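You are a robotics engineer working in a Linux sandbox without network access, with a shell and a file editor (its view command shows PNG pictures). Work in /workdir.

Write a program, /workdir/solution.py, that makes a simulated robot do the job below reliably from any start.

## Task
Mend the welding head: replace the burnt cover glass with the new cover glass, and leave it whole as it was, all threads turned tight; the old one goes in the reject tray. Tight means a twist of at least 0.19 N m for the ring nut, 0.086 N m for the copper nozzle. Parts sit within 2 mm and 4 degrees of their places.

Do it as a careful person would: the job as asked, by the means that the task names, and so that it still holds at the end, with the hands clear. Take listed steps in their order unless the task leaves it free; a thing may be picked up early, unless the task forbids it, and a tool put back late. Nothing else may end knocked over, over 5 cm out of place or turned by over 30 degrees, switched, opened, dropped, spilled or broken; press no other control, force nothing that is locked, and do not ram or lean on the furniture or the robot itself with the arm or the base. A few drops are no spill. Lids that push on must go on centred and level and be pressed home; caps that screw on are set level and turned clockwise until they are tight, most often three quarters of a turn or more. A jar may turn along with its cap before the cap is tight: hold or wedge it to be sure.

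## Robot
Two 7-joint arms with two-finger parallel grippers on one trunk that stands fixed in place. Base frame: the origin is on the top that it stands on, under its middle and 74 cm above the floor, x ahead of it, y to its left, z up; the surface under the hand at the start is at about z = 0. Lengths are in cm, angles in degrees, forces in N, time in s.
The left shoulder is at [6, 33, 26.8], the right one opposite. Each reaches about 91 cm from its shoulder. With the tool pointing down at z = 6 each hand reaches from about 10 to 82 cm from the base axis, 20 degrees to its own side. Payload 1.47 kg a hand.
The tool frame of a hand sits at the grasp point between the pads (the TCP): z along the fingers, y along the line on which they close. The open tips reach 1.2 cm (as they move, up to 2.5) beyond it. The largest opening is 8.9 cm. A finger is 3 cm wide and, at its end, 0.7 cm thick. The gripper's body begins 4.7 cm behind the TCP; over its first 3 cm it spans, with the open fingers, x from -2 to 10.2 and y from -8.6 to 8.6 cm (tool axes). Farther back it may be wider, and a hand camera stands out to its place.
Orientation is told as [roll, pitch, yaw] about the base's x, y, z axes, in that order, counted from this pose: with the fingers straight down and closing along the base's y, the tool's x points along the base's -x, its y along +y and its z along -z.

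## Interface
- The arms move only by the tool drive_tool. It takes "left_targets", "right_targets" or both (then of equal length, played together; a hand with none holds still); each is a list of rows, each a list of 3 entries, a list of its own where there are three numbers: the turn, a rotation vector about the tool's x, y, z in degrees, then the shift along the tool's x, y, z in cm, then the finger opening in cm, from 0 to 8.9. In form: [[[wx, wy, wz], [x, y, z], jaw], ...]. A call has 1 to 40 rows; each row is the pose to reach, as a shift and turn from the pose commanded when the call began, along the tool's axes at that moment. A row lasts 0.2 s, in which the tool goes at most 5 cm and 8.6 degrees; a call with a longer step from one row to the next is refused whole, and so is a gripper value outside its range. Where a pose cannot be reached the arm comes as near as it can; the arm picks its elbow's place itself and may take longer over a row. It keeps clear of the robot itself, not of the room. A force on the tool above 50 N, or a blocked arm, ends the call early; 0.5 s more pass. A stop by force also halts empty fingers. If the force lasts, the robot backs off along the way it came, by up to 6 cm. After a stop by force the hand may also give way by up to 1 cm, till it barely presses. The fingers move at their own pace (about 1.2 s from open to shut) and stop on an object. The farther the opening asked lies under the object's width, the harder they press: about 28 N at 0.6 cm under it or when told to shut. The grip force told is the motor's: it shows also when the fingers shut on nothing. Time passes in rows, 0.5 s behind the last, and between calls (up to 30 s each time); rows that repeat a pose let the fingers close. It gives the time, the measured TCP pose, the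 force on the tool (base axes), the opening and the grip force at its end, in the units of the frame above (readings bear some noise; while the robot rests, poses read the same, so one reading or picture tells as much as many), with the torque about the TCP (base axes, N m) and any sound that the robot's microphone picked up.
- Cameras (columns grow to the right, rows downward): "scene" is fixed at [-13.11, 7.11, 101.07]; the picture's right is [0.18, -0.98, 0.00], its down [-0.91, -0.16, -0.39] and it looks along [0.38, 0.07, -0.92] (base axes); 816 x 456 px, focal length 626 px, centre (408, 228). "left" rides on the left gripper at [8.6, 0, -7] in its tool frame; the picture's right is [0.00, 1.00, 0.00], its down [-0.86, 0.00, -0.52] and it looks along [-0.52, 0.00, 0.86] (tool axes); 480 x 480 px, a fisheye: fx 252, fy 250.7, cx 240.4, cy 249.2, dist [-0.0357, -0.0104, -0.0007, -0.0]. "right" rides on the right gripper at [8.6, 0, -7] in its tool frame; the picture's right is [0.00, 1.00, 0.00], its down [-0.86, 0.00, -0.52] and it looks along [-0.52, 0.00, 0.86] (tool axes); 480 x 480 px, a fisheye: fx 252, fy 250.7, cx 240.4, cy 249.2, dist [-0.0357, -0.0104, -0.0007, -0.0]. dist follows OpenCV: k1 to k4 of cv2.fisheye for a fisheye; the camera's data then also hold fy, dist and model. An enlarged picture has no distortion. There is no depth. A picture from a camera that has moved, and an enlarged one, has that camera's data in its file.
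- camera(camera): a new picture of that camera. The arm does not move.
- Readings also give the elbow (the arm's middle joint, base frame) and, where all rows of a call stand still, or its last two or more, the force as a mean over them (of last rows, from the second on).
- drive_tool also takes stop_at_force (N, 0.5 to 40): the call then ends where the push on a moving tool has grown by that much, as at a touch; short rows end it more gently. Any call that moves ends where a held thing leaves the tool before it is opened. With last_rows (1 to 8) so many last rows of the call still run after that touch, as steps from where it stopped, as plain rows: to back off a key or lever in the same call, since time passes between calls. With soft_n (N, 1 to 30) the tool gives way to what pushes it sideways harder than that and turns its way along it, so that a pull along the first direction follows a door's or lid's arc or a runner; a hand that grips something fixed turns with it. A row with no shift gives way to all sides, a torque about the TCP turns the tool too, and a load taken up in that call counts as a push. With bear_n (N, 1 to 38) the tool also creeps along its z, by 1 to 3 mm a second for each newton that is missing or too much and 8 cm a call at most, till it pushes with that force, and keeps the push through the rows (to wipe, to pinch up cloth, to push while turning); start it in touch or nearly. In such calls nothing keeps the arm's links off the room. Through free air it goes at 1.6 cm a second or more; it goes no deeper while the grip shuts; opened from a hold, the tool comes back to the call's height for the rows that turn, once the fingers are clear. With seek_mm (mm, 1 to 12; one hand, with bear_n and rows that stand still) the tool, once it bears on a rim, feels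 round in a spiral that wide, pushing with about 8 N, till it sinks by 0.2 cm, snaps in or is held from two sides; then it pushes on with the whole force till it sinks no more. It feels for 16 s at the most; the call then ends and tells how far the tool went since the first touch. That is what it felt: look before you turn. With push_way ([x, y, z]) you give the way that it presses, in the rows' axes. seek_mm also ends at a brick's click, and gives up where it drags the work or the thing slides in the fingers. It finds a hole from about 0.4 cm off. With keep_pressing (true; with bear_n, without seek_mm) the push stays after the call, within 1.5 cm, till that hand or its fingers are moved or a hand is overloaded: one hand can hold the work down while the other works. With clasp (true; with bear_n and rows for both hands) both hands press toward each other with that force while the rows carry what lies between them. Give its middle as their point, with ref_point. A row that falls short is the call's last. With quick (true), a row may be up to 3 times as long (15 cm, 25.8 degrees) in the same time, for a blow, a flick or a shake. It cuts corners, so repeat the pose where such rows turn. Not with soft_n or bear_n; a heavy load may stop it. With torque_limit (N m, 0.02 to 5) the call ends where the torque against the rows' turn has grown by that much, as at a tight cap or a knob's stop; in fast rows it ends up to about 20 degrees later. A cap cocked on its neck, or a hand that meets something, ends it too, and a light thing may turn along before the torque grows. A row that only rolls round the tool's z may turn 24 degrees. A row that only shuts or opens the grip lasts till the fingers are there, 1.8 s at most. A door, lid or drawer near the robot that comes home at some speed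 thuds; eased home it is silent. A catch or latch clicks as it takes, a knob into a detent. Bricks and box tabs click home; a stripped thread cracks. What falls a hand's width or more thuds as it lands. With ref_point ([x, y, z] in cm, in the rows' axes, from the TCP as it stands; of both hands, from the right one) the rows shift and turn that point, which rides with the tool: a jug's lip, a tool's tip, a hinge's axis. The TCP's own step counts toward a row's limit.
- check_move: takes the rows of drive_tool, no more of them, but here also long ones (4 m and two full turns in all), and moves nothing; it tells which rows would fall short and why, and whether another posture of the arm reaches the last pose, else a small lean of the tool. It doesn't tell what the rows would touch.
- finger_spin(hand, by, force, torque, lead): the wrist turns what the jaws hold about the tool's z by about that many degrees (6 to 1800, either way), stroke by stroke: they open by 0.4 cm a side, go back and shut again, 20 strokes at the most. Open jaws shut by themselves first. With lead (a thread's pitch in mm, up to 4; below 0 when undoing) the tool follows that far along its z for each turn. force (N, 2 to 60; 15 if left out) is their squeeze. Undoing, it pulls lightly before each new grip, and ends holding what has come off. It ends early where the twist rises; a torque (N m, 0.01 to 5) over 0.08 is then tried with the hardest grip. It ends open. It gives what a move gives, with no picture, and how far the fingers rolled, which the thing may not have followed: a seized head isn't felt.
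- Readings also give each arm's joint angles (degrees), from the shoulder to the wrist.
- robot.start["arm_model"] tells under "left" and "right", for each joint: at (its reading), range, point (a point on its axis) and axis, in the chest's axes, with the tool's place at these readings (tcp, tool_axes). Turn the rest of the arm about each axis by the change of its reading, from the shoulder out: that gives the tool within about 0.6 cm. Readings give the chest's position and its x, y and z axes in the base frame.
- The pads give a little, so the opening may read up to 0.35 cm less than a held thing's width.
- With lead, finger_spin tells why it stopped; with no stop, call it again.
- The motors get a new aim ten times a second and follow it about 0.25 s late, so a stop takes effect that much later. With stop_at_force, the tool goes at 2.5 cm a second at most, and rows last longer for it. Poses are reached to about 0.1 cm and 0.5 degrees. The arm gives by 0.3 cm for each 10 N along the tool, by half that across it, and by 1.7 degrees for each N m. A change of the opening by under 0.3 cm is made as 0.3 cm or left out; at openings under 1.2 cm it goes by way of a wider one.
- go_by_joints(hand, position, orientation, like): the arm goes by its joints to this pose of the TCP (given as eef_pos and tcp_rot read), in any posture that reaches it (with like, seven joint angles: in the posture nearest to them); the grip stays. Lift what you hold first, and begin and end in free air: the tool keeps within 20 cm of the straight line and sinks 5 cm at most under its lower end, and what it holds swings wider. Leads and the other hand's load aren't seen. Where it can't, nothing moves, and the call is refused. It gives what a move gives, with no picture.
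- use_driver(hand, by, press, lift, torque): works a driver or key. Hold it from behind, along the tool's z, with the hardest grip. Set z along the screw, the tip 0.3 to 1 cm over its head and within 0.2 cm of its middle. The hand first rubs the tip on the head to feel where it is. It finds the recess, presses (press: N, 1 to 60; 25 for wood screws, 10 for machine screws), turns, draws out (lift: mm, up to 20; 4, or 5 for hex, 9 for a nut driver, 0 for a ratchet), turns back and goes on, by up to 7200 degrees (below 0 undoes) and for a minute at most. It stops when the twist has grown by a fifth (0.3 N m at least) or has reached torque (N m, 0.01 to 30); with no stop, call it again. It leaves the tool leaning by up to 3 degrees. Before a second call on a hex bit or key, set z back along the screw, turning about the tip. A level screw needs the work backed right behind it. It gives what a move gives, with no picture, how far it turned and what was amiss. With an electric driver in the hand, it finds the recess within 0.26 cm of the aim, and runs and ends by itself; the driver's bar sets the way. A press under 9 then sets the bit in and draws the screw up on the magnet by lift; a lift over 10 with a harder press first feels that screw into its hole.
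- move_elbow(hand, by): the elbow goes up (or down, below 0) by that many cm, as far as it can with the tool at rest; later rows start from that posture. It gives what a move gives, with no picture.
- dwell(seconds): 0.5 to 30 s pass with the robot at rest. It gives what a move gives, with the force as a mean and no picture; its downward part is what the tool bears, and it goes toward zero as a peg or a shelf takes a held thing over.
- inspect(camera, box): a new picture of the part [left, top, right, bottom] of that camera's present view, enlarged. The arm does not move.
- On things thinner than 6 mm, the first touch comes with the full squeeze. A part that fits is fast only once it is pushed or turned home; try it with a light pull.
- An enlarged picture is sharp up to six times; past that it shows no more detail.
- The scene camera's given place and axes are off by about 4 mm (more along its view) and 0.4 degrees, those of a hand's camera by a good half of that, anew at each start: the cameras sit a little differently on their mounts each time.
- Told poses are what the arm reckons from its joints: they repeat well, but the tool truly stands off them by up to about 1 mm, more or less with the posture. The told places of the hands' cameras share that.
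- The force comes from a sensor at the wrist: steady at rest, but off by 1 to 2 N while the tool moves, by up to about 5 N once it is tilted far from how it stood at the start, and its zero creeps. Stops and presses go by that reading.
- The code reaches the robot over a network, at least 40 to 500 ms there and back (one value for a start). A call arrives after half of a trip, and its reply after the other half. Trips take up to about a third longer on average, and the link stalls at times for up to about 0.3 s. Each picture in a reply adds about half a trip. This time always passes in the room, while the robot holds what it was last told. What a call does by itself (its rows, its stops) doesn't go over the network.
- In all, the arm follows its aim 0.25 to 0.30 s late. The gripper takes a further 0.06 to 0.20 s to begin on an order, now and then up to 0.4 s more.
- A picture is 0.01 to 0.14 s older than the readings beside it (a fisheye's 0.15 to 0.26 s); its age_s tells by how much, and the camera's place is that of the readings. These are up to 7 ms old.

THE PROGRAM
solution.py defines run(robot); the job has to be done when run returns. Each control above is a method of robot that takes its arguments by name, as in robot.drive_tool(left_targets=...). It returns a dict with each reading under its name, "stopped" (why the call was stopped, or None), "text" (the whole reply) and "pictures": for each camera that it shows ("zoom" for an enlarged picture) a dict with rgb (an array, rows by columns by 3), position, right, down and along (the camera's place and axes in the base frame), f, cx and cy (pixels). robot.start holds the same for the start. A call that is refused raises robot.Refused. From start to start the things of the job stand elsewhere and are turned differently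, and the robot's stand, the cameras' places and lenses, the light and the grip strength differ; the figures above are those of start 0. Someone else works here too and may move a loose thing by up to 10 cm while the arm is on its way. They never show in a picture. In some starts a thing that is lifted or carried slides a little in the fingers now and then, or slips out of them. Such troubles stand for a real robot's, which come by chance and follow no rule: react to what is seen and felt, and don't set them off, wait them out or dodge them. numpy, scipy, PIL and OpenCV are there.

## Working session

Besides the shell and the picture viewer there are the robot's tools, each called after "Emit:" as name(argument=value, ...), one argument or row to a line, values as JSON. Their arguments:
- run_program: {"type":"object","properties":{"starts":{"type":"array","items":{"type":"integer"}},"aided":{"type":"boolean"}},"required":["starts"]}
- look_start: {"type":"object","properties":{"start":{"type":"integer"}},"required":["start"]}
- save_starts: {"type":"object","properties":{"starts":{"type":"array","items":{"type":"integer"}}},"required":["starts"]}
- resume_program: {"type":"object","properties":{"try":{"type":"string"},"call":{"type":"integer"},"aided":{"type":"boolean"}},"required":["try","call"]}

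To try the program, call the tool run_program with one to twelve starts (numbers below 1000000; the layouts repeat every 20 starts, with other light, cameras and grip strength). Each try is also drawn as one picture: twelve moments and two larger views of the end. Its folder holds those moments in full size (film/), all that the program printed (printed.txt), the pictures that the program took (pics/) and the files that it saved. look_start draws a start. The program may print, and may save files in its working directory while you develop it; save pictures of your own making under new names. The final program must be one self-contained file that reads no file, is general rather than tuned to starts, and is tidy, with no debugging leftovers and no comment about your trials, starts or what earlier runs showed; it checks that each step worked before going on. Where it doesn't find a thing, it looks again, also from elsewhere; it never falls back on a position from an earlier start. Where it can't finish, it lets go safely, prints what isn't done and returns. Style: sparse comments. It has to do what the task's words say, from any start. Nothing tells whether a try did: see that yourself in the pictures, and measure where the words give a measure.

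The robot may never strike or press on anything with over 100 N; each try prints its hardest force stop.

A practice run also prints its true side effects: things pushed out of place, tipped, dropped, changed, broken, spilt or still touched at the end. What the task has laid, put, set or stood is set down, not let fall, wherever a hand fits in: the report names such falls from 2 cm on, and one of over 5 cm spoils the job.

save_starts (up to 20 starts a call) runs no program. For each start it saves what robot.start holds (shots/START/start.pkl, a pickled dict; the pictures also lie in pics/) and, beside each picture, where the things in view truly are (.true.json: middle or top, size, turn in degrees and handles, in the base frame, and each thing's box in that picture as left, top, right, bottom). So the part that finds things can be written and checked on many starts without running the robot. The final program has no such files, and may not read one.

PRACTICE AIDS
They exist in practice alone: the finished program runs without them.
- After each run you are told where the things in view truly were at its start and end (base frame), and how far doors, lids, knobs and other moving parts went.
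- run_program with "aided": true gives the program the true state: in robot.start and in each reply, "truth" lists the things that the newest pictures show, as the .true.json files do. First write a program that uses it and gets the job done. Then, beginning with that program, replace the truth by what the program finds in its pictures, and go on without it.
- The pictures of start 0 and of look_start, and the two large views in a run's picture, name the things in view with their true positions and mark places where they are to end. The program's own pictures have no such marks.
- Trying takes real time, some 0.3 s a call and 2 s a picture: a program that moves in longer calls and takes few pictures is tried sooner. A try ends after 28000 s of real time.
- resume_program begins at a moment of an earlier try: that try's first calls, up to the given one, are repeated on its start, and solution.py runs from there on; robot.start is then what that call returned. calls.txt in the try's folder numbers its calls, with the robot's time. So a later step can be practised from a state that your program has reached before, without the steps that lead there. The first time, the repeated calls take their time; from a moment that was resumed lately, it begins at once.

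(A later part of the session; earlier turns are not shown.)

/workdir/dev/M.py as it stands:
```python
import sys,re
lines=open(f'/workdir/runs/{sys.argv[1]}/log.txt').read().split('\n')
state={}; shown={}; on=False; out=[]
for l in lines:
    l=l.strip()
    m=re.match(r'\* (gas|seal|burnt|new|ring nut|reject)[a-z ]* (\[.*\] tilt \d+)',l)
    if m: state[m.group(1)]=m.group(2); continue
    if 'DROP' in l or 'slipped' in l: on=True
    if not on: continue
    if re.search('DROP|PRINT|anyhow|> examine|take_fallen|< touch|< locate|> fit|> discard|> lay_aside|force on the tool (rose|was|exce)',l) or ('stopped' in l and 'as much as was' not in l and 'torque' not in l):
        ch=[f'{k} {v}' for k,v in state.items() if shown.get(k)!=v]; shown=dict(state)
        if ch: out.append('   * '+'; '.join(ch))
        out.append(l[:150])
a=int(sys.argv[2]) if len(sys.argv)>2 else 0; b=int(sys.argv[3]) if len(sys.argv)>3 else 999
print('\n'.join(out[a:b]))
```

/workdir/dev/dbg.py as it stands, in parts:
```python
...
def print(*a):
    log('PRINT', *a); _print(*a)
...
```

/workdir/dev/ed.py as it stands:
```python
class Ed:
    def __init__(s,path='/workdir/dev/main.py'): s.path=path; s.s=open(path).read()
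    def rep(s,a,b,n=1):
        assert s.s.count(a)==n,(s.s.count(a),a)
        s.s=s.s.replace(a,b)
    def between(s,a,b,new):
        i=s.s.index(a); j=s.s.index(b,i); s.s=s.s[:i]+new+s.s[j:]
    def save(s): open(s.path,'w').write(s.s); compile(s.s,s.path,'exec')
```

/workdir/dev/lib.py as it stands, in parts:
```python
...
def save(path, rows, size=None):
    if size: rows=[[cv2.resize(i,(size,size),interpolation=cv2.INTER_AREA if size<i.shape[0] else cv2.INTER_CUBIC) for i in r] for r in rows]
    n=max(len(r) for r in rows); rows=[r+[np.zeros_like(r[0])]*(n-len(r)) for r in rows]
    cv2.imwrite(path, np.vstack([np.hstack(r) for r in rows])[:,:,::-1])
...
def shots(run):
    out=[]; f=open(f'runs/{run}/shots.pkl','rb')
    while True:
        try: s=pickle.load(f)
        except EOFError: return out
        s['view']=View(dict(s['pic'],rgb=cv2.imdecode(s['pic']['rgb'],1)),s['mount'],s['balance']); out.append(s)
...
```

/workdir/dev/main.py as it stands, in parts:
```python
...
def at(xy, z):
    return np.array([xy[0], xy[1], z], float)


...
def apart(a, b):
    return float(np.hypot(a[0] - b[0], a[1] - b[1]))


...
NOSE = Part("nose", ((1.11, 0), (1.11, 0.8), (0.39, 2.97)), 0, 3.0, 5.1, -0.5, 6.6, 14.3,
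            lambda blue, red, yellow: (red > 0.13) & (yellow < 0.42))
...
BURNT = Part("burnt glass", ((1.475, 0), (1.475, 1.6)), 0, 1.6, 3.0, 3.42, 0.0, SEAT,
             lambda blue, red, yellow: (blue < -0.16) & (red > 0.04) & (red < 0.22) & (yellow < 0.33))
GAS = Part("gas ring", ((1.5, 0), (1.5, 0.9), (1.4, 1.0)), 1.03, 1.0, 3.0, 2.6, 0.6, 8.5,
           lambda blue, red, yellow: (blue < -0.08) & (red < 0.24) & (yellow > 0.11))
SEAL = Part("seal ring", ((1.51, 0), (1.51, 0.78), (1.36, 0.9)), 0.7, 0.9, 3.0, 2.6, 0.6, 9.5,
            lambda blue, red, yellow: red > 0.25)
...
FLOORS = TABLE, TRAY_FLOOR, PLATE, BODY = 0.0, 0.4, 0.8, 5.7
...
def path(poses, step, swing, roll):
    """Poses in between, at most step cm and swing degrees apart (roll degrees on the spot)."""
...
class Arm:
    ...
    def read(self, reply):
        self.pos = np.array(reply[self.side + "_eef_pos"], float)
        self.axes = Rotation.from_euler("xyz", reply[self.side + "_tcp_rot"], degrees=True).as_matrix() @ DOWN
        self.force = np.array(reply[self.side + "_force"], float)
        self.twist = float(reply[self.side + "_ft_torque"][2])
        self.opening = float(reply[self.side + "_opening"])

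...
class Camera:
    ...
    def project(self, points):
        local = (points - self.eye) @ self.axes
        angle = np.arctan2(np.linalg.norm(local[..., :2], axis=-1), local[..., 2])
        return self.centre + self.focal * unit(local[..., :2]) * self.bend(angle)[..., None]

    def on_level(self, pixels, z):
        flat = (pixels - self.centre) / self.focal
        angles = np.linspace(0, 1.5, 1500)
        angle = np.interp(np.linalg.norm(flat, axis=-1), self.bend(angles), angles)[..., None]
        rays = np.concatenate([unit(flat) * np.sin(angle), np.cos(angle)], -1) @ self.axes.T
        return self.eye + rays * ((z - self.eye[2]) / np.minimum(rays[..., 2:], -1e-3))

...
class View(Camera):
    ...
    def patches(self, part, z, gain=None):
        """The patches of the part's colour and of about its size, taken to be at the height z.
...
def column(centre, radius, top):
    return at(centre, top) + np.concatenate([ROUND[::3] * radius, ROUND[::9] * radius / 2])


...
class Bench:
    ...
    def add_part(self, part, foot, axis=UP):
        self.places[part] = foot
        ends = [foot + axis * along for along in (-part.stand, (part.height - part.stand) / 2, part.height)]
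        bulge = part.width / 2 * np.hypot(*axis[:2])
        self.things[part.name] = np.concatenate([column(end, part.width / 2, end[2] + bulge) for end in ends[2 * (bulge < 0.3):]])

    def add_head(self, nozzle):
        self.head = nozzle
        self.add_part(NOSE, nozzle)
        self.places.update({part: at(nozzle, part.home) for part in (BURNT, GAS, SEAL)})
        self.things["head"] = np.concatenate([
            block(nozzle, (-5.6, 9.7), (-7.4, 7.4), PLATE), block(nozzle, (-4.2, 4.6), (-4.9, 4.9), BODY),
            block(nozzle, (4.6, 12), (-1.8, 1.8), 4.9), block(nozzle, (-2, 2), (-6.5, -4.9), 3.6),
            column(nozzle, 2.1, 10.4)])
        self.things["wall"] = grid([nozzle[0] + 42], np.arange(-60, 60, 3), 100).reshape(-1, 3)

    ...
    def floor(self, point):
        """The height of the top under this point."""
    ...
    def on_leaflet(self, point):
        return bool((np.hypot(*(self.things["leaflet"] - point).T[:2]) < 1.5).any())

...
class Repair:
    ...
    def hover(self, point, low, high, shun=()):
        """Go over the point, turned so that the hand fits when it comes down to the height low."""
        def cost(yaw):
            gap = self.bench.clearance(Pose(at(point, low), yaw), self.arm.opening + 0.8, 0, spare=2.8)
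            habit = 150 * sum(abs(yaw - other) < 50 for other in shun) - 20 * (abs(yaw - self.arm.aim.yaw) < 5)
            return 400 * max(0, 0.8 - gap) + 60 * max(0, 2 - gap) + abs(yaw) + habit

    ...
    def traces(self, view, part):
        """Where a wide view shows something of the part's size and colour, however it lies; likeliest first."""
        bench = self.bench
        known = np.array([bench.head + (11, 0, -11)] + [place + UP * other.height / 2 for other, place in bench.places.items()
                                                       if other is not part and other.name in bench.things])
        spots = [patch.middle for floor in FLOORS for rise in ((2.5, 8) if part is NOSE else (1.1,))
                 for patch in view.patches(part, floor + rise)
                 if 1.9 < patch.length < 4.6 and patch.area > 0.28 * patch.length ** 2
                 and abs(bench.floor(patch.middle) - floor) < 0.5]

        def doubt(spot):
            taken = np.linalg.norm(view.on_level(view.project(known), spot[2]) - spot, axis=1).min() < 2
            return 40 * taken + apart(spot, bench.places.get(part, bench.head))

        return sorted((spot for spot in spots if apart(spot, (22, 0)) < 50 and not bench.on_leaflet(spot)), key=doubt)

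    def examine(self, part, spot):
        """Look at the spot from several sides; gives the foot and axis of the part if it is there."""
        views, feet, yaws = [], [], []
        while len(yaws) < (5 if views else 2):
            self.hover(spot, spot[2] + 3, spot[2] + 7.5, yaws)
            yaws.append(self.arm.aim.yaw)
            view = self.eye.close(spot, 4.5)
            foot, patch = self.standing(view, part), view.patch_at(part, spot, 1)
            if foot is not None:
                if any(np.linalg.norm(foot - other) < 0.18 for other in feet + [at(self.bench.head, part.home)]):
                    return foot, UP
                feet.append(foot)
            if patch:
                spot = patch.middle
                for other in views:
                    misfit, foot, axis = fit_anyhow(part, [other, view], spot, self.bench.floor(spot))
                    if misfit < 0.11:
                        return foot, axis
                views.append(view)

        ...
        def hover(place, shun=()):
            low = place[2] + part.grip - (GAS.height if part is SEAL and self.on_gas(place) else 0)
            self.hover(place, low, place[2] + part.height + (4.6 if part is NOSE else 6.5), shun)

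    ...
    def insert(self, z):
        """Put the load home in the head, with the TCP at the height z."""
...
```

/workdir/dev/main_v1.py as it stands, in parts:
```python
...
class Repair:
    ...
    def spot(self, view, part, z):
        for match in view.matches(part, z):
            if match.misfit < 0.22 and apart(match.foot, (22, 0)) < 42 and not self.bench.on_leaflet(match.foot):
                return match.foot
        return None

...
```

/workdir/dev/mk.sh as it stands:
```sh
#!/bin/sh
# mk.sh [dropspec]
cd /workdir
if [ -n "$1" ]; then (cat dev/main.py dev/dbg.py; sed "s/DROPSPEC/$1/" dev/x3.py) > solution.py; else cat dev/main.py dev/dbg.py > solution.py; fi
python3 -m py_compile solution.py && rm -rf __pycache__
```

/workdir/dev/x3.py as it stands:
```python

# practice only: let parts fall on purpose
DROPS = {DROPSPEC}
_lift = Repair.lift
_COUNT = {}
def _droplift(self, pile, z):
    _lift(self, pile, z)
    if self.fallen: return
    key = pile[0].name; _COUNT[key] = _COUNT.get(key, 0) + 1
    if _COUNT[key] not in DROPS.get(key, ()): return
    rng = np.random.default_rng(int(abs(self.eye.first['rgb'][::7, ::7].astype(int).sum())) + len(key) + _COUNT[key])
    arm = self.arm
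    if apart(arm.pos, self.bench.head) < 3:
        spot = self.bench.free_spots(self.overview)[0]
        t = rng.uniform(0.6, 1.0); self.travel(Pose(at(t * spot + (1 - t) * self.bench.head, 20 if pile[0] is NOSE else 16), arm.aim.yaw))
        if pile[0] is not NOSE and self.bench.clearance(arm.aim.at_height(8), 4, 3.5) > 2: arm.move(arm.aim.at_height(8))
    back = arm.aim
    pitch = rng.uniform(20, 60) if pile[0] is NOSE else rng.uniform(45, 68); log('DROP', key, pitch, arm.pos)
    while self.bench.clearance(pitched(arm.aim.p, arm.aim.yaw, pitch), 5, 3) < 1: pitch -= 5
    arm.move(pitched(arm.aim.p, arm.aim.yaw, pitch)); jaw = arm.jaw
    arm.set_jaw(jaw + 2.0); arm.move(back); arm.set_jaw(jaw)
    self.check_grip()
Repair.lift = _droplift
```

```bash
cd /workdir && sed -i 's/(gas|seal|burnt|new|ring nut|reject)/(gas|seal|burnt|new|ring nut|reject|copper)/' dev/M.py; for r in 57 42; do python3 dev/M.py 029_start$r 1 11| grep -v "> take\|< locate" | cut -c1-140; echo; done;  python3 dev/M.py 029_start59 1 14 | cut -c1-140; grep -B6 -m1 "not between" runs/029_start59/log.txt | cut -c1-170; echo; python3 dev/M.py 029_start43 1 75 | grep -v "> take\|< locate\|> exam" | cut -c1-140; for r in 57 42 43; do grep "\* new" runs/029_start$r/log.txt | tail -1; done
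```

```text
DROP nose 27.875684900272965 [30.52  0.97 19.98]
   * ring nut [28.2, -0.2, 2.3] tilt 0; copper [28.2, -0.1, 8.1] tilt 0
PRINT Trying again: the nose slipped out of the fingers
   * gas [22.0, 20.0, 8.7] tilt 0; seal [22.0, 20.0, 9.7] tilt 0; burnt [22.0, 20.0, 7.7] tilt 0
> examine (nose, [29.68 -0.52  2.5 ])
   * ring nut [28.1, 0.2, 2.4] tilt 3; copper [27.9, 1.0, 8.3] tilt 7
anyhow nose 0.259 ([28.79  0.15  5.42], [-0.02  0.3   0.95])
   * ring nut [28.8, 0.0, 2.3] tilt 0; copper [28.9, 0.0, 8.1] tilt 0
anyhow nose 0.244 ([28.91  0.15  6.02], [-0.04  0.02  1.  ])
anyhow nose 0.411 ([29.23  0.15  5.4 ], [-0.09  0.31  0.95])

DROP nose 20.76642540779316 [31.72 14.86 19.98]
   * ring nut [28.3, 14.5, 2.3] tilt 0; copper [28.4, 14.5, 8.1] tilt 0
PRINT Trying again: the nose slipped out of the fingers
   * gas [27.0, 25.0, 8.7] tilt 0; seal [27.0, 25.0, 9.7] tilt 0; burnt [27.0, 25.0, 7.7] tilt 0
> examine (nose, [29.56 14.3   2.5 ])
   * ring nut [28.0, 14.6, 2.5] tilt 5; copper [27.0, 14.7, 8.3] tilt 9
anyhow nose 0.203 ([27.85 13.96  5.3 ], [ 0.05 -0.05  1.  ])
   * ring nut [28.1, 14.6, 2.3] tilt 2; copper [27.5, 14.6, 8.3] tilt 6
anyhow nose 0.166 ([28.73 14.8   7.86], [-0.39 -0.13 -0.91])
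anyhow nose 0.224 ([27.45 14.49  6.65], [-0.11  0.03  0.99])

DROP nose 33.738531451376986 [28.59 10.5  20.01]
   * ring nut [28.0, 9.9, 2.6] tilt 90; copper [33.0, 9.1, 2.4] tilt 90
PRINT Trying again: the nose slipped out of the fingers
   * gas [32.0, 20.0, 8.7] tilt 0; seal [32.0, 20.0, 9.7] tilt 0; burnt [32.0, 20.0, 7.7] tilt 0
> examine (nose, [28.91 17.5  13.7 ])
anyhow nose 0.237 ([31.49 21.06 10.43], [ 0.29 -0.92 -0.26])
anyhow nose 0.238 ([31.07 20.62 10.22], [ 0.77 -0.57 -0.29])
anyhow nose 0.229 ([32.46 21.12 10.39], [-0.43 -0.88 -0.2 ])
anyhow nose 0.228 ([30.84 20.55 10.94], [ 0.71 -0.6  -0.36])
anyhow nose 0.249 ([31.63 21.1  10.73], [ 0.14 -0.93 -0.34])
anyhow nose 0.235 ([32.34 19.31 10.76], [-0.32  0.56 -0.76])
anyhow nose 0.243 ([30.78 20.07 10.19], [ 0.98 -0.11 -0.16])
anyhow nose 0.251 ([32.24 21.02 10.37], [-0.22 -0.91 -0.36])
    [110] t=175.0 n=1 p=[25.01, -0.01, 36.06] rpy=[0.2, -0.1, 0.1] F=[0.1, 0.1, -0.3] T=-0.01 o=7.67 g=0.1 
    [112] t=178.2 n=8 p=[32.47, 19.3, 18.25] rpy=[-0.2, -0.1, -4.8] F=[0.2, 0.0, -0.2] T=-0.01 o=7.67 g=0.1 
    [113] t=180.7 n=3 p=[32.46, 19.32, 14.21] rpy=[-0.2, -0.1, -4.8] F=[0.1, -0.1, -0.1] T=0.0 o=7.67 g=0.1 
    [114] t=184.7 n=15 p=[32.48, 19.32, 11.21] rpy=[-0.1, -0.2, -4.9] F=[-0.1, -0.2, 0.0] T=0.01 o=7.67 g=0.1 
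    [115] t=186.4 n=1 p=[32.45, 19.33, 11.2] rpy=[-0.2, -0.2, -4.9] F=[0.0, -0.1, 0.0] T=0.01 o=4.47 g=0.0 
    [116] t=188.0 n=1 p=[32.45, 19.33, 11.2] rpy=[-0.2, -0.2, -4.9] F=[0.0, -0.2, 0.0] T=0.01 o=6.28 g=0.2 
PRINT Trying again: the nose is not between the fingers

DROP nose 41.48179487392106 [19.28 -7.33 19.99]
   * ring nut [16.4, -7.6, 2.6] tilt 90; copper [22.7, -9.7, 2.4] tilt 92
PRINT Trying again: the nose slipped out of the fingers
   * gas [26.9, 10.0, 8.7] tilt 0; seal [26.9, 10.0, 9.7] tilt 0; burnt [27.0, 10.0, 7.7] tilt 0
anyhow nose 0.278 ([26.03 10.65  9.98], [ 0.78 -0.61 -0.15])
anyhow nose 0.211 ([26.88  8.74 10.01], [ 0.05  0.97 -0.25])
anyhow nose 0.233 ([27.58 11.02 10.33], [-0.56 -0.8  -0.23])
anyhow nose 0.241 ([26.01 10.63 10.53], [ 0.62 -0.7  -0.36])
anyhow nose 0.237 ([26.7  11.1  10.53], [ 0.05 -0.94 -0.33])
anyhow nose 0.283 ([27.24  9.26 10.64], [-0.26  0.58 -0.77])
anyhow nose 0.284 ([27.1   8.88 10.26], [-0.13  0.89 -0.45])
anyhow nose 0.238 ([25.79  9.9  10.21], [ 0.96  0.07 -0.25])
anyhow nose 0.275 ([28.   10.47 10.14], [-0.87 -0.44 -0.23])
anyhow nose 0.256 ([28.12  9.78  9.94], [-0.98  0.13 -0.18])
anyhow nose 0.219 ([25.98 10.64  9.4 ], [ 0.79 -0.57  0.24])
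anyhow nose 0.229 ([25.99 10.66  9.42], [ 0.77 -0.58  0.24])
anyhow nose 0.126 ([27.9  11.49 13.02], [-0.05 -0.06 -1.  ])
anyhow nose 0.119 ([25.39  8.04 12.86], [ 0.3   0.81 -0.5 ])
anyhow nose 0.247 ([27.87  9.11  9.45], [-0.73  0.65  0.18])
anyhow nose 0.222 ([26.01 10.68  9.42], [ 0.76 -0.6   0.24])
anyhow nose 0.054 ([25.65  8.65 13.36], [ 0.03  0.05 -1.  ])
PRINT Trying again: the nose is not between the fingers
anyhow nose 0.210 ([27.83  9.02  9.48], [-0.69  0.7   0.18])
anyhow nose 0.030 ([25.53  8.28 12.57], [-0.57 -0.24  0.79])
   * gas [27.0, 9.9, 8.7] tilt 0; seal [27.0, 9.9, 9.7] tilt 0
PRINT Trying again: the nose is not between the fingers
anyhow nose 0.232 ([26.29 10.87 10.07], [ 0.54 -0.83 -0.15])
anyhow nose 0.232 ([26.51  8.86 10.28], [ 0.38  0.86 -0.35])
anyhow nose 0.229 ([27.61 10.96 10.34], [-0.56 -0.8  -0.23])
anyhow nose 0.214 ([25.73 10.41 11.48], [ 0.65 -0.59 -0.48])
anyhow nose 0.203 ([27.39 10.01 11.35], [-0.66  0.08 -0.75])
anyhow nose 0.277 ([26.46 10.84 10.18], [ 0.47 -0.83 -0.29])
anyhow nose 0.248 ([28.08 10.36  9.94], [-0.87 -0.45 -0.21])
anyhow nose 0.215 ([25.83  9.9  10.16], [ 0.97  0.01 -0.26])
anyhow nose 0.261 ([28.19  9.91 10.19], [-0.97 -0.02 -0.25])
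anyhow nose 0.237 ([28.19  9.9  10.23], [-0.97 -0.03 -0.26])
anyhow nose 0.055 ([25.08  9.94 12.68], [-0.36 -0.05  0.93])
PRINT Trying again: the nose is not between the fingers
anyhow nose 0.107 ([25.44 10.35 13.17], [ 0.04  0.01 -1.  ])
PRINT Trying again: the nose is not between the fingers
anyhow nose 0.110 ([24.49  9.41 12.87], [ 0.84 -0.17 -0.51])
PRINT Trying again: the nose is not between the fingers
anyhow nose 0.142 ([25.35 10.41 12.87], [ 0.04 -0.21 -0.98])
anyhow nose 0.225 ([26.57  8.76  9.39], [0.35 0.9  0.25])
anyhow nose 0.219 ([26.63  8.7   9.47], [0.31 0.93 0.2 ])
anyhow nose 0.253 ([25.54 10.   11.76], [-0.63  0.24  0.74])
anyhow nose 0.210 ([25.96 10.24 10.99], [-0.34 -0.21  0.92])
anyhow nose 0.189 ([26.73  8.62  9.35], [0.15 0.96 0.22])
anyhow nose 0.240 ([26.61  8.78  9.33], [0.32 0.9  0.3 ])
anyhow nose 0.211 ([27.14 11.07  9.42], [-0.1  -0.96  0.25])
anyhow nose 0.169 ([28.68  9.39 12.23], [-0.25  0.48 -0.84])
anyhow nose 0.231 ([26.9   8.67  9.41], [0.09 0.97 0.25])
anyhow nose 0.173 ([27.    9.11 10.9 ], [-0.04  0.73 -0.68])
anyhow nose 0.159 ([27.06  9.09 10.8 ], [-0.04  0.75 -0.66])
anyhow nose 0.225 ([27.3   9.43 10.87], [-0.27  0.5  -0.83])
        * new cover glass [22.0, 20.0, 7.7] tilt 180 yaw -45.0
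        * new cover glass [27.0, 25.0, 7.7] tilt 180 yaw -105.0
        * new cover glass [27.0, 10.0, 7.7] tilt 180 yaw 31.0
```

```bash
cd /workdir && cat > dev/t20.py <<'E'
exec(open('/workdir/dev/lib.py').read())
rows=[[],[]]
for run in ['029_start57','029_start42','029_start43']:
    for s in shots(run):
        if s['kind']=='close' and s['args'][1:]==(2.0,): rows[0].append(s['view'].picture['rgb']); print(run,s['truth']['new cover glass'])
S=[s for s in shots('029_start43') if s['kind']=='close' and len(s['args'])>1 and apart(s['args'][0],s['truth']['copper nozzle'][0])<3 and s['truth']['copper nozzle'][1]>45]
for s in S[:6]:
    v=s['view']; im=v.picture['rgb'].copy(); m=NOSE.colour(*v.tints); rows[1].append(im)
    print(s['call'],s['truth']['copper nozzle'],[np.percentile(t[m],[2,10,50,90,98]).round(2) for t in v.tints])
for run in ['024_start42','024_start43','024_start46','024_start50','024_start52','024_start55','024_start56','024_start58']:
    S=[s for s in shots(run) if s['kind']=='close']
    v=S[1]['view']; m=cv2.erode(NOSE.colour(*v.tints).astype(np.uint8),np.ones((3,3)))>0
    w=[s for s in S if abs(s['args'][0][2]-9.95)<.1][0]['view']; k=cv2.erode(SEAL.colour(*w.tints).astype(np.uint8),np.ones((3,3)))>0
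    print(run,'nozzle yellow',np.percentile(v.tints[2][m],[1,5,50,95]).round(2),'seal',np.percentile(w.tints[2][k],[5,50,95,99]).round(2))
save('dev/o.png',rows,320)
E
python3 dev/t20.py; python3 dev/M.py 029_start43 | grep -A14 "> examine (nose, \[2[0-4]" | head -40 | cut -c1-140
```

```text
029_start57 ([18.1, 5.2, 0.8], 0, -49.0)
029_start57 ([33.3, -26.5, 0.8], 180, -52.0)
029_start42 ([12.1, 0.9, 0.8], 0, 85.0)
029_start42 ([29.5, -3.9, 0.8], 179, -105.0)
029_start43 ([32.3, -8.3, 0.8], 0, -50.0)
029_start43 ([29.6, -27.4, 0.8], 180, 27.0)
289 ([22.7, -9.7, 2.4], 92, -109.0) [array([-0.59, -0.56, -0.51, -0.34, -0.24]), array([0.15, 0.2 , 0.28, 0.31, 0.32]), array([0.09, 0.15, 0.27, 0.31, 0.34])]
292 ([22.7, -9.7, 2.4], 92, -109.0) [array([-0.6 , -0.57, -0.51, -0.34, -0.25]), array([0.14, 0.19, 0.28, 0.31, 0.32]), array([0.1 , 0.16, 0.27, 0.32, 0.35])]
316 ([22.7, -9.7, 2.4], 92, -109.0) [array([-0.57, -0.56, -0.51, -0.33, -0.23]), array([0.15, 0.2 , 0.28, 0.3 , 0.31]), array([0.08, 0.14, 0.26, 0.3 , 0.32])]
319 ([22.7, -9.7, 2.4], 92, -109.0) [array([-0.61, -0.58, -0.52, -0.34, -0.25]), array([0.14, 0.19, 0.28, 0.32, 0.33]), array([0.1 , 0.16, 0.27, 0.33, 0.36])]
322 ([22.7, -9.7, 2.4], 92, -109.0) [array([-0.63, -0.58, -0.52, -0.37, -0.27]), array([0.15, 0.2 , 0.28, 0.31, 0.33]), array([0.12, 0.18, 0.28, 0.33, 0.38])]
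325 ([22.7, -9.7, 2.4], 92, -109.0) [array([-0.57, -0.55, -0.5 , -0.33, -0.23]), array([0.15, 0.2 , 0.28, 0.3 , 0.31]), array([0.09, 0.14, 0.26, 0.3 , 0.32])]
024_start42 nozzle yellow [0.1  0.13 0.25 0.29] seal [0.08 0.12 0.13 0.16]
024_start43 nozzle yellow [0.09 0.12 0.25 0.32] seal [0.08 0.12 0.15 0.18]
024_start46 nozzle yellow [0.08 0.12 0.23 0.28] seal [0.07 0.1  0.12 0.13]
024_start50 nozzle yellow [0.08 0.11 0.23 0.27] seal [0.07 0.1  0.12 0.12]
024_start52 nozzle yellow [0.1  0.14 0.24 0.29] seal [0.08 0.12 0.14 0.17]
024_start55 nozzle yellow [0.09 0.13 0.22 0.27] seal [0.06 0.1  0.12 0.14]
024_start56 nozzle yellow [0.09 0.13 0.23 0.28] seal [0.08 0.11 0.13 0.16]
024_start58 nozzle yellow [0.09 0.11 0.23 0.27] seal [0.07 0.1  0.12 0.12]
> examine (nose, [23.02  5.73 13.7 ])
anyhow nose 0.278 ([26.03 10.65  9.98], [ 0.78 -0.61 -0.15])
anyhow nose 0.211 ([26.88  8.74 10.01], [ 0.05  0.97 -0.25])
anyhow nose 0.233 ([27.58 11.02 10.33], [-0.56 -0.8  -0.23])
anyhow nose 0.241 ([26.01 10.63 10.53], [ 0.62 -0.7  -0.36])
anyhow nose 0.237 ([26.7  11.1  10.53], [ 0.05 -0.94 -0.33])
anyhow nose 0.283 ([27.24  9.26 10.64], [-0.26  0.58 -0.77])
anyhow nose 0.284 ([27.1   8.88 10.26], [-0.13  0.89 -0.45])
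anyhow nose 0.238 ([25.79  9.9  10.21], [ 0.96  0.07 -0.25])
anyhow nose 0.275 ([28.   10.47 10.14], [-0.87 -0.44 -0.23])
anyhow nose 0.256 ([28.12  9.78  9.94], [-0.98  0.13 -0.18])
> examine (nose, [28.11 11.08  8.2 ])
anyhow nose 0.219 ([25.98 10.64  9.4 ], [ 0.79 -0.57  0.24])
anyhow nose 0.229 ([25.99 10.66  9.42], [ 0.77 -0.58  0.24])
anyhow nose 0.126 ([27.9  11.49 13.02], [-0.05 -0.06 -1.  ])
--
> examine (nose, [24.44  8.65 13.7 ])
anyhow nose 0.232 ([26.29 10.87 10.07], [ 0.54 -0.83 -0.15])
anyhow nose 0.232 ([26.51  8.86 10.28], [ 0.38  0.86 -0.35])
anyhow nose 0.229 ([27.61 10.96 10.34], [-0.56 -0.8  -0.23])
anyhow nose 0.214 ([25.73 10.41 11.48], [ 0.65 -0.59 -0.48])
anyhow nose 0.203 ([27.39 10.01 11.35], [-0.66  0.08 -0.75])
anyhow nose 0.277 ([26.46 10.84 10.18], [ 0.47 -0.83 -0.29])
anyhow nose 0.248 ([28.08 10.36  9.94], [-0.87 -0.45 -0.21])
anyhow nose 0.215 ([25.83  9.9  10.16], [ 0.97  0.01 -0.26])
anyhow nose 0.261 ([28.19  9.91 10.19], [-0.97 -0.02 -0.25])
anyhow nose 0.237 ([28.19  9.9  10.23], [-0.97 -0.03 -0.26])
> examine (nose, [27.39 10.07  8.2 ])
anyhow nose 0.055 ([25.08  9.94 12.68], [-0.36 -0.05  0.93])
< locate  = ([25.08  9.94 12.68], [-0.36 -0.05  0.93])
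> take_fallen (nose, [25.08  9.94 12.68], [-0.36 -0.05  0.93])
--
> examine (nose, [21.79 -8.26  8.4 ])
> examine (nose, [25.86  6.1  13.7 ])
anyhow nose 0.228 ([26.4  10.91 10.27], [ 0.42 -0.88 -0.23])
anyhow nose 0.261 ([26.13 10.52 10.1 ], [ 0.77 -0.56 -0.32])
anyhow nose 0.259 ([27.55 11.   10.12], [-0.45 -0.88 -0.17])
anyhow nose 0.256 ([25.94 10.45 10.74], [ 0.7  -0.61 -0.37])
anyhow nose 0.257 ([26.5  11.01 10.71], [ 0.23 -0.92 -0.33])
anyhow nose 0.255 ([28.2   9.99 10.08], [-0.96 -0.08 -0.26])
```

View /workdir/dev/o.png

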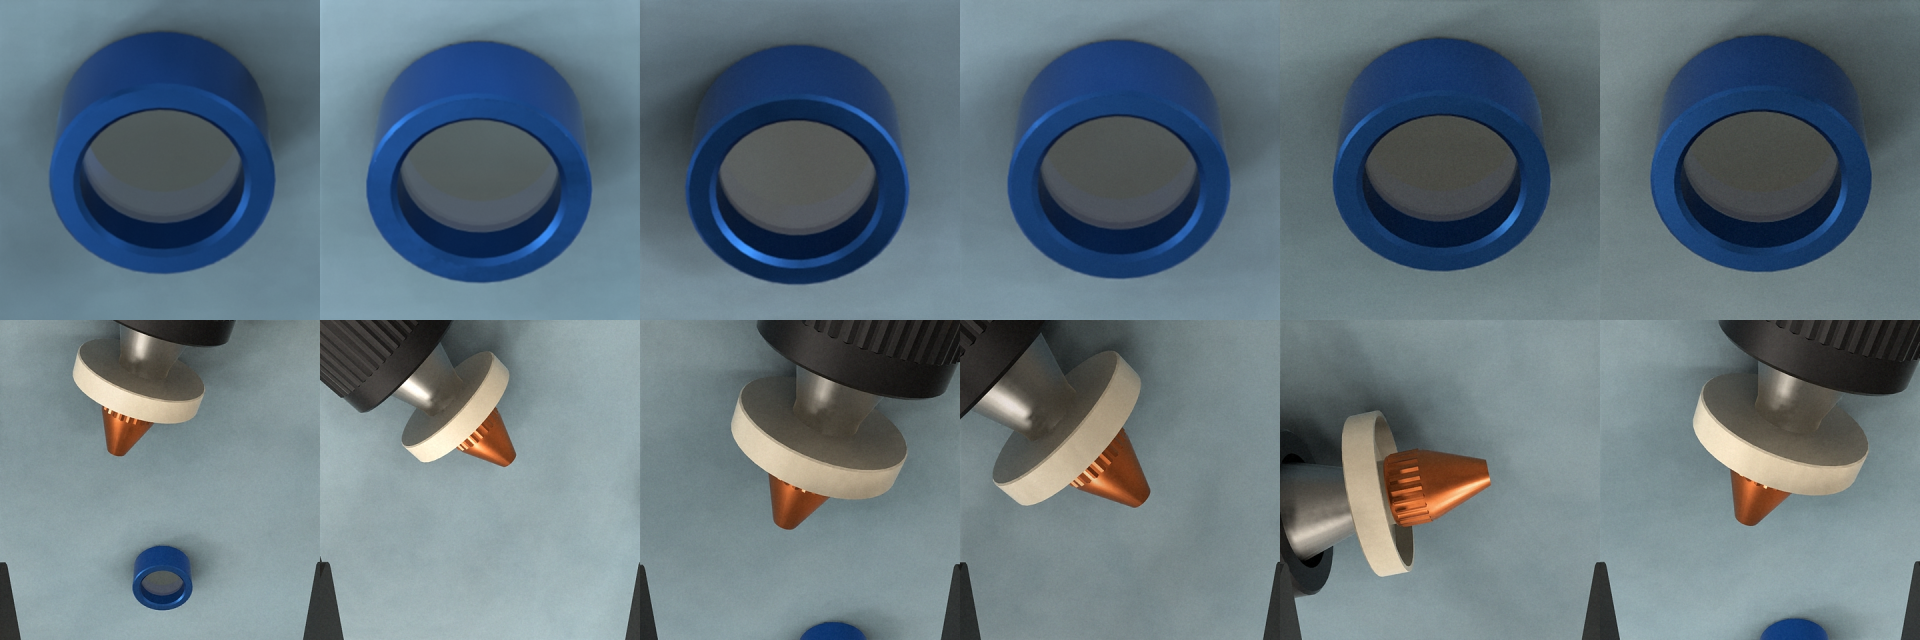

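```bash
cd /workdir && python3 - <<'E'
import sys; sys.path.insert(0,'/workdir/dev')
from ed import Ed
e=Ed()
e.rep('''        self.add_part(NOSE, nozzle)
        self.places.update({part: at(nozzle, part.home) for part in (BURNT, GAS, SEAL)})
''','''        for part in (BURNT, GAS, SEAL, NOSE):
            self.add_part(part, at(nozzle, part.home))
''')
e.rep('column(nozzle, 2.1, 10.4)','column(nozzle, 2.1, 8.5)')
e.between('        spots = [patch.middle for floor','    def examine(self','''        spots = [patch.middle for floor in FLOORS for patch in view.patches(part, floor + (5.3 if part is NOSE else 1.1))
                 if 1.9 < patch.length < 4.6 and patch.area > 0.28 * patch.length ** 2
                 and abs(bench.floor(patch.middle) - floor) < 0.5]
        spots = [spot for spot in spots if apart(spot, (22, 0)) < 50 and not bench.on_leaflet(spot)
                 and all(apart(other, spot) > 1.6 for other in view.on_level(view.project(known), spot[2]))]
        return sorted(spots, key=lambda spot: apart(spot, bench.places.get(part, bench.head)))

''')
e.rep('''        while len(yaws) < (5 if views else 2):
            self.hover(spot, spot[2] + 3, spot[2] + 7.5, yaws)
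''','''        while len(yaws) < (6 if views else 2):
            high = 21 if part is NOSE else spot[2] + 7.5
            self.hover(spot, high - 2, high, yaws)
''')
e.rep('habit = 150 * sum','habit = 250 * sum')
e.rep('if misfit < 0.11:','if misfit < 0.09:')
e.save()
e=Ed('/workdir/dev/x3.py')
e.rep("rng.uniform(20, 60) if pile[0] is NOSE","rng.uniform(35, 60) if pile[0] is NOSE")
e.save()
E
dev/mk.sh "'nose': (1,), 'new glass': (1,)"
```

```text
(no output)
```

Emit:
run_program(
  starts=[57,59,42,43,14],
  aided=true,
)

```text
start 57: the program ran to its end; ended at 370 s after 256 calls; force stops 0; side effects: none; picture: runs/030_start57/film.png
truly, at the start (base frame, cm): new cover glass middle [18.1, 5.2, 0.8], turned -49.0 degrees; nose cone middle [22.0, 20.0, 11.4], turned -90.0 degrees; spatter shield middle [22.0, 20.0, 13.9], turned -90.0 degrees; ring nut middle [22.0, 20.0, 9.0], turned -90.0 degrees; copper nozzle middle [22.0, 20.0, 15.8], turned -90.0 degrees; reject tray top [24.4, -9.4, 0.4], turned 125.0 degrees; leaflet middle [44.4, 29.9, 13.3], turned -81.0 degrees; reject tray middle [24.4, -9.4, 1.3], turned 125.0 degrees
truly, at the end (base frame, cm): new cover glass middle [18.1, 5.2, 0.8], turned -49.0 degrees; gas ring middle [22.0, 20.0, 8.7], turned -90.0 degrees; seal ring middle [22.1, 19.9, 9.7], turned -90.0 degrees; nose cone middle [31.4, 1.4, 2.5], turned -90.0 degrees; spatter shield middle [33.9, 1.4, 2.4], turned -90.0 degrees; ring nut middle [30.6, 1.3, 2.6], turned -92.0 degrees; copper nozzle middle [35.7, 1.4, 2.4], turned -90.0 degrees; burnt cover glass middle [22.0, 20.0, 7.7], turned -90.0 degrees; reject tray top [24.4, -9.4, 0.4], turned 125.0 degrees; reject tray middle [24.4, -9.4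, 1.3], turned 125.0 degrees; leaflet middle [44.4, 29.9, 13.3], turned -81.0 degrees
Trying again: the nose slipped out of the fingers
Trying again: the nose is not between the fingers
Trying again: the nose is not between the fingers
Trying again: the nose is not between the fingers
Trying again: the nose is not between the fingers
Trying again: the nose is not between the fingers
Trying again: the nose is not between the fingers
Trying again: the nose is not between the fingers
Stopped: the nose cannot be stood up. Not done: take the nose off; take the rings out; put the burnt glass in the tray; fit the new glass; put the rings back; screw the nose on tight
t 369.9 calls 256

start 59: the program ran to its end; ended at 461 s after 253 calls; force stops 0; side effects: none; picture: runs/030_start59/film.png
truly, at the start (base frame, cm): new cover glass middle [37.2, -2.9, 0.8], turned -74.0 degrees; nose cone middle [32.0, 20.0, 11.4], turned -90.0 degrees; spatter shield middle [32.0, 20.0, 13.9], turned -90.0 degrees; ring nut middle [32.0, 20.0, 9.0], turned -90.0 degrees; copper nozzle middle [32.0, 20.0, 15.8], turned -90.0 degrees; reject tray top [38.6, -13.3, 0.4], turned -97.0 degrees; leaflet middle [54.8, 23.2, 13.3], turned -100.0 degrees; reject tray middle [38.6, -13.3, 1.3], turned -97.0 degrees
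truly, at the end (base frame, cm): new cover glass middle [37.2, -2.9, 0.8], turned -74.0 degrees; gas ring middle [31.9, 20.0, 8.7], turned -90.0 degrees; seal ring middle [31.9, 20.0, 9.7], turned -91.0 degrees; nose cone middle [28.8, 10.6, 2.5], turned -88.0 degrees; spatter shield middle [31.3, 10.7, 2.5], turned -88.0 degrees; ring nut middle [27.1, 10.5, 2.6], turned -86.0 degrees; copper nozzle middle [33.1, 10.8, 2.5], turned -88.0 degrees; burnt cover glass middle [32.0, 20.0, 7.7], turned -90.0 degrees; reject tray top [38.6, -13.3, 0.4], turned -97.0 degrees; leaflet middle [54.8, 23.2, 13.3], turned -100.0 degrees; reject tray middle [38.6, -13.3, 1.3], turned -97.0 degrees
Trying again: the nose slipped out of the fingers
Trying again: the nose is not between the fingers
Trying again: the nose is not between the fingers
Trying again: the nose is not between the fingers
Trying again: the nose is not between the fingers
Trying again: the nose is not between the fingers
Trying again: the nose is not between the fingers
Trying again: the nose is not between the fingers
Stopped: the nose cannot be stood up. Not done: take the nose off; take the rings out; put the burnt glass in the tray; fit the new glass; put the rings back; screw the nose on tight
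t 460.7 calls 253

start 42: the program ran to its end; ended at 363 s after 254 calls; force stops 0; side effects: none; picture: runs/030_start42/film.png
truly, at the start (base frame, cm): new cover glass middle [12.1, 0.9, 0.8], turned 85.0 degrees; nose cone middle [27.0, 25.0, 11.4], turned -90.0 degrees; spatter shield middle [27.0, 25.0, 13.9], turned -90.0 degrees; ring nut middle [27.0, 25.0, 9.0], turned -90.0 degrees; copper nozzle middle [27.0, 25.0, 15.8], turned -90.0 degrees; reject tray top [21.6, 7.5, 0.4], turned -84.0 degrees; leaflet middle [51.1, 30.2, 13.3], turned -71.0 degrees; reject tray middle [21.6, 7.5, 1.3], turned -84.0 degrees; bench bin middle [58.0, 67.0, 4.3], turned -90.0 degrees
truly, at the end (base frame, cm): new cover glass middle [12.1, 0.9, 0.8], turned 85.0 degrees; gas ring middle [27.0, 25.0, 8.7], turned -90.0 degrees; seal ring middle [27.0, 25.0, 9.7], turned -90.0 degrees; nose cone middle [31.1, 15.3, 2.5], turned -80.0 degrees; spatter shield middle [33.6, 15.7, 2.5], turned -80.0 degrees; ring nut middle [30.4, 15.1, 2.6], turned -80.0 degrees; copper nozzle middle [35.4, 16.1, 2.5], turned -80.0 degrees; burnt cover glass middle [27.0, 25.0, 7.7], turned -90.0 degrees; reject tray top [21.6, 7.5, 0.4], turned -84.0 degrees; leaflet middle [51.1, 30.2, 13.3], turned -71.0 degrees; reject tray middle [21.6, 7.5, 1.3], turned -84.0 degrees
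Trying again: the nose slipped out of the fingers
Trying again: the nose is not between the fingers
Trying again: the nose is not between the fingers
Trying again: the nose is not between the fingers
Trying again: the nose is not between the fingers
Trying again: the nose is not between the fingers
Trying again: the nose is not between the fingers
Trying again: the nose is not between the fingers
Stopped: the nose cannot be stood up. Not done: take the nose off; take the rings out; put the burnt glass in the tray; fit the new glass; put the rings back; screw the nose on tight
t 362.9 calls 254

start 43: the program ran to its end; ended at 442 s after 250 calls; force stops 0; side effects: none; picture: runs/030_start43/film.png
truly, at the start (base frame, cm): new cover glass middle [32.3, -8.3, 0.8], turned -50.0 degrees; nose cone middle [27.0, 10.0, 11.4], turned -90.0 degrees; spatter shield middle [27.0, 10.0, 13.9], turned -90.0 degrees; ring nut middle [27.0, 10.0, 9.0], turned -90.0 degrees; copper nozzle middle [27.0, 10.0, 15.8], turned -90.0 degrees; reject tray top [13.9, 3.6, 0.4], turned 126.0 degrees; leaflet middle [53.7, 14.1, 13.3], turned -103.0 degrees
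truly, at the end (base frame, cm): new cover glass middle [32.3, -8.3, 0.8], turned -50.0 degrees; gas ring middle [26.9, 10.0, 8.7], turned -90.0 degrees; seal ring middle [26.9, 10.0, 9.7], turned -90.0 degrees; nose cone middle [18.9, -6.6, 2.5], turned -77.0 degrees; spatter shield middle [21.3, -6.0, 2.5], turned -77.0 degrees; ring nut middle [18.3, -6.7, 2.6], turned -77.0 degrees; copper nozzle middle [23.1, -5.6, 2.4], turned -77.0 degrees; burnt cover glass middle [27.0, 10.0, 7.7], turned -90.0 degrees; reject tray top [13.9, 3.6, 0.4], turned 126.0 degrees; reject tray middle [13.9, 3.6, 1.3], turned 126.0 degrees; leaflet middle [53.7, 14.1, 13.3], turned -103.0 degrees
Trying again: the nose slipped out of the fingers
Trying again: the nose is not between the fingers
Trying again: the nose is not between the fingers
Trying again: the nose is not between the fingers
Trying again: the nose is not between the fingers
Trying again: the nose is not between the fingers
Trying again: the nose is not between the fingers
Trying again: the nose is not between the fingers
Stopped: the nose cannot be stood up. Not done: take the nose off; take the rings out; put the burnt glass in the tray; fit the new glass; put the rings back; screw the nose on tight
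t 441.7 calls 250

start 14: the program ran to its end; ended at 805 s after 529 calls; force stops 0; side effects: none; picture: runs/030_start14/film.png
truly, at the start (base frame, cm): new cover glass middle [4.6, 10.3, 0.8], turned 76.0 degrees; nose cone middle [12.0, 20.0, 11.4], turned -90.0 degrees; spatter shield middle [12.0, 20.0, 13.9], turned -90.0 degrees; ring nut middle [12.0, 20.0, 9.0], turned -90.0 degrees; copper nozzle middle [12.0, 20.0, 15.8], turned -90.0 degrees; reject tray top [12.6, 0.5, 0.4], turned -90.0 degrees; leaflet middle [38.3, 17.9, 13.3], turned -94.0 degrees; bench bin middle [43.0, 78.0, 4.3], turned -93.0 degrees; bench bin middle [43.0, 62.0, 4.3], turned -90.0 degrees
truly, at the end (base frame, cm): nose cone middle [12.0, 20.0, 11.4], turned 35.0 degrees; spatter shield middle [12.0, 20.0, 13.9], turned 35.0 degrees; ring nut middle [12.0, 20.0, 9.0], turned -112.0 degrees; copper nozzle middle [12.0, 20.0, 15.8], turned 35.0 degrees; burnt cover glass middle [12.8, 0.6, 1.2], turned 74.0 degrees; reject tray top [12.6, 0.5, 0.4], turned -90.0 degrees; leaflet middle [38.3, 17.9, 13.3], turned -94.0 degrees; reject tray middle [12.6, 0.5, 1.3], turned -90.0 degrees
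Trying again: the nose slipped out of the fingers
Trying again: the nose slipped out of the fingers
Trying again: the new glass slipped out of the fingers
Trying again: the ring nut jams on its thread
Trying again: the ring nut jams on its thread
Trying again: the ring nut jams on its thread
Trying again: the ring nut jams on its thread
The cover glass is replaced and the ring nut is tight.
t 804.9 calls 529
```

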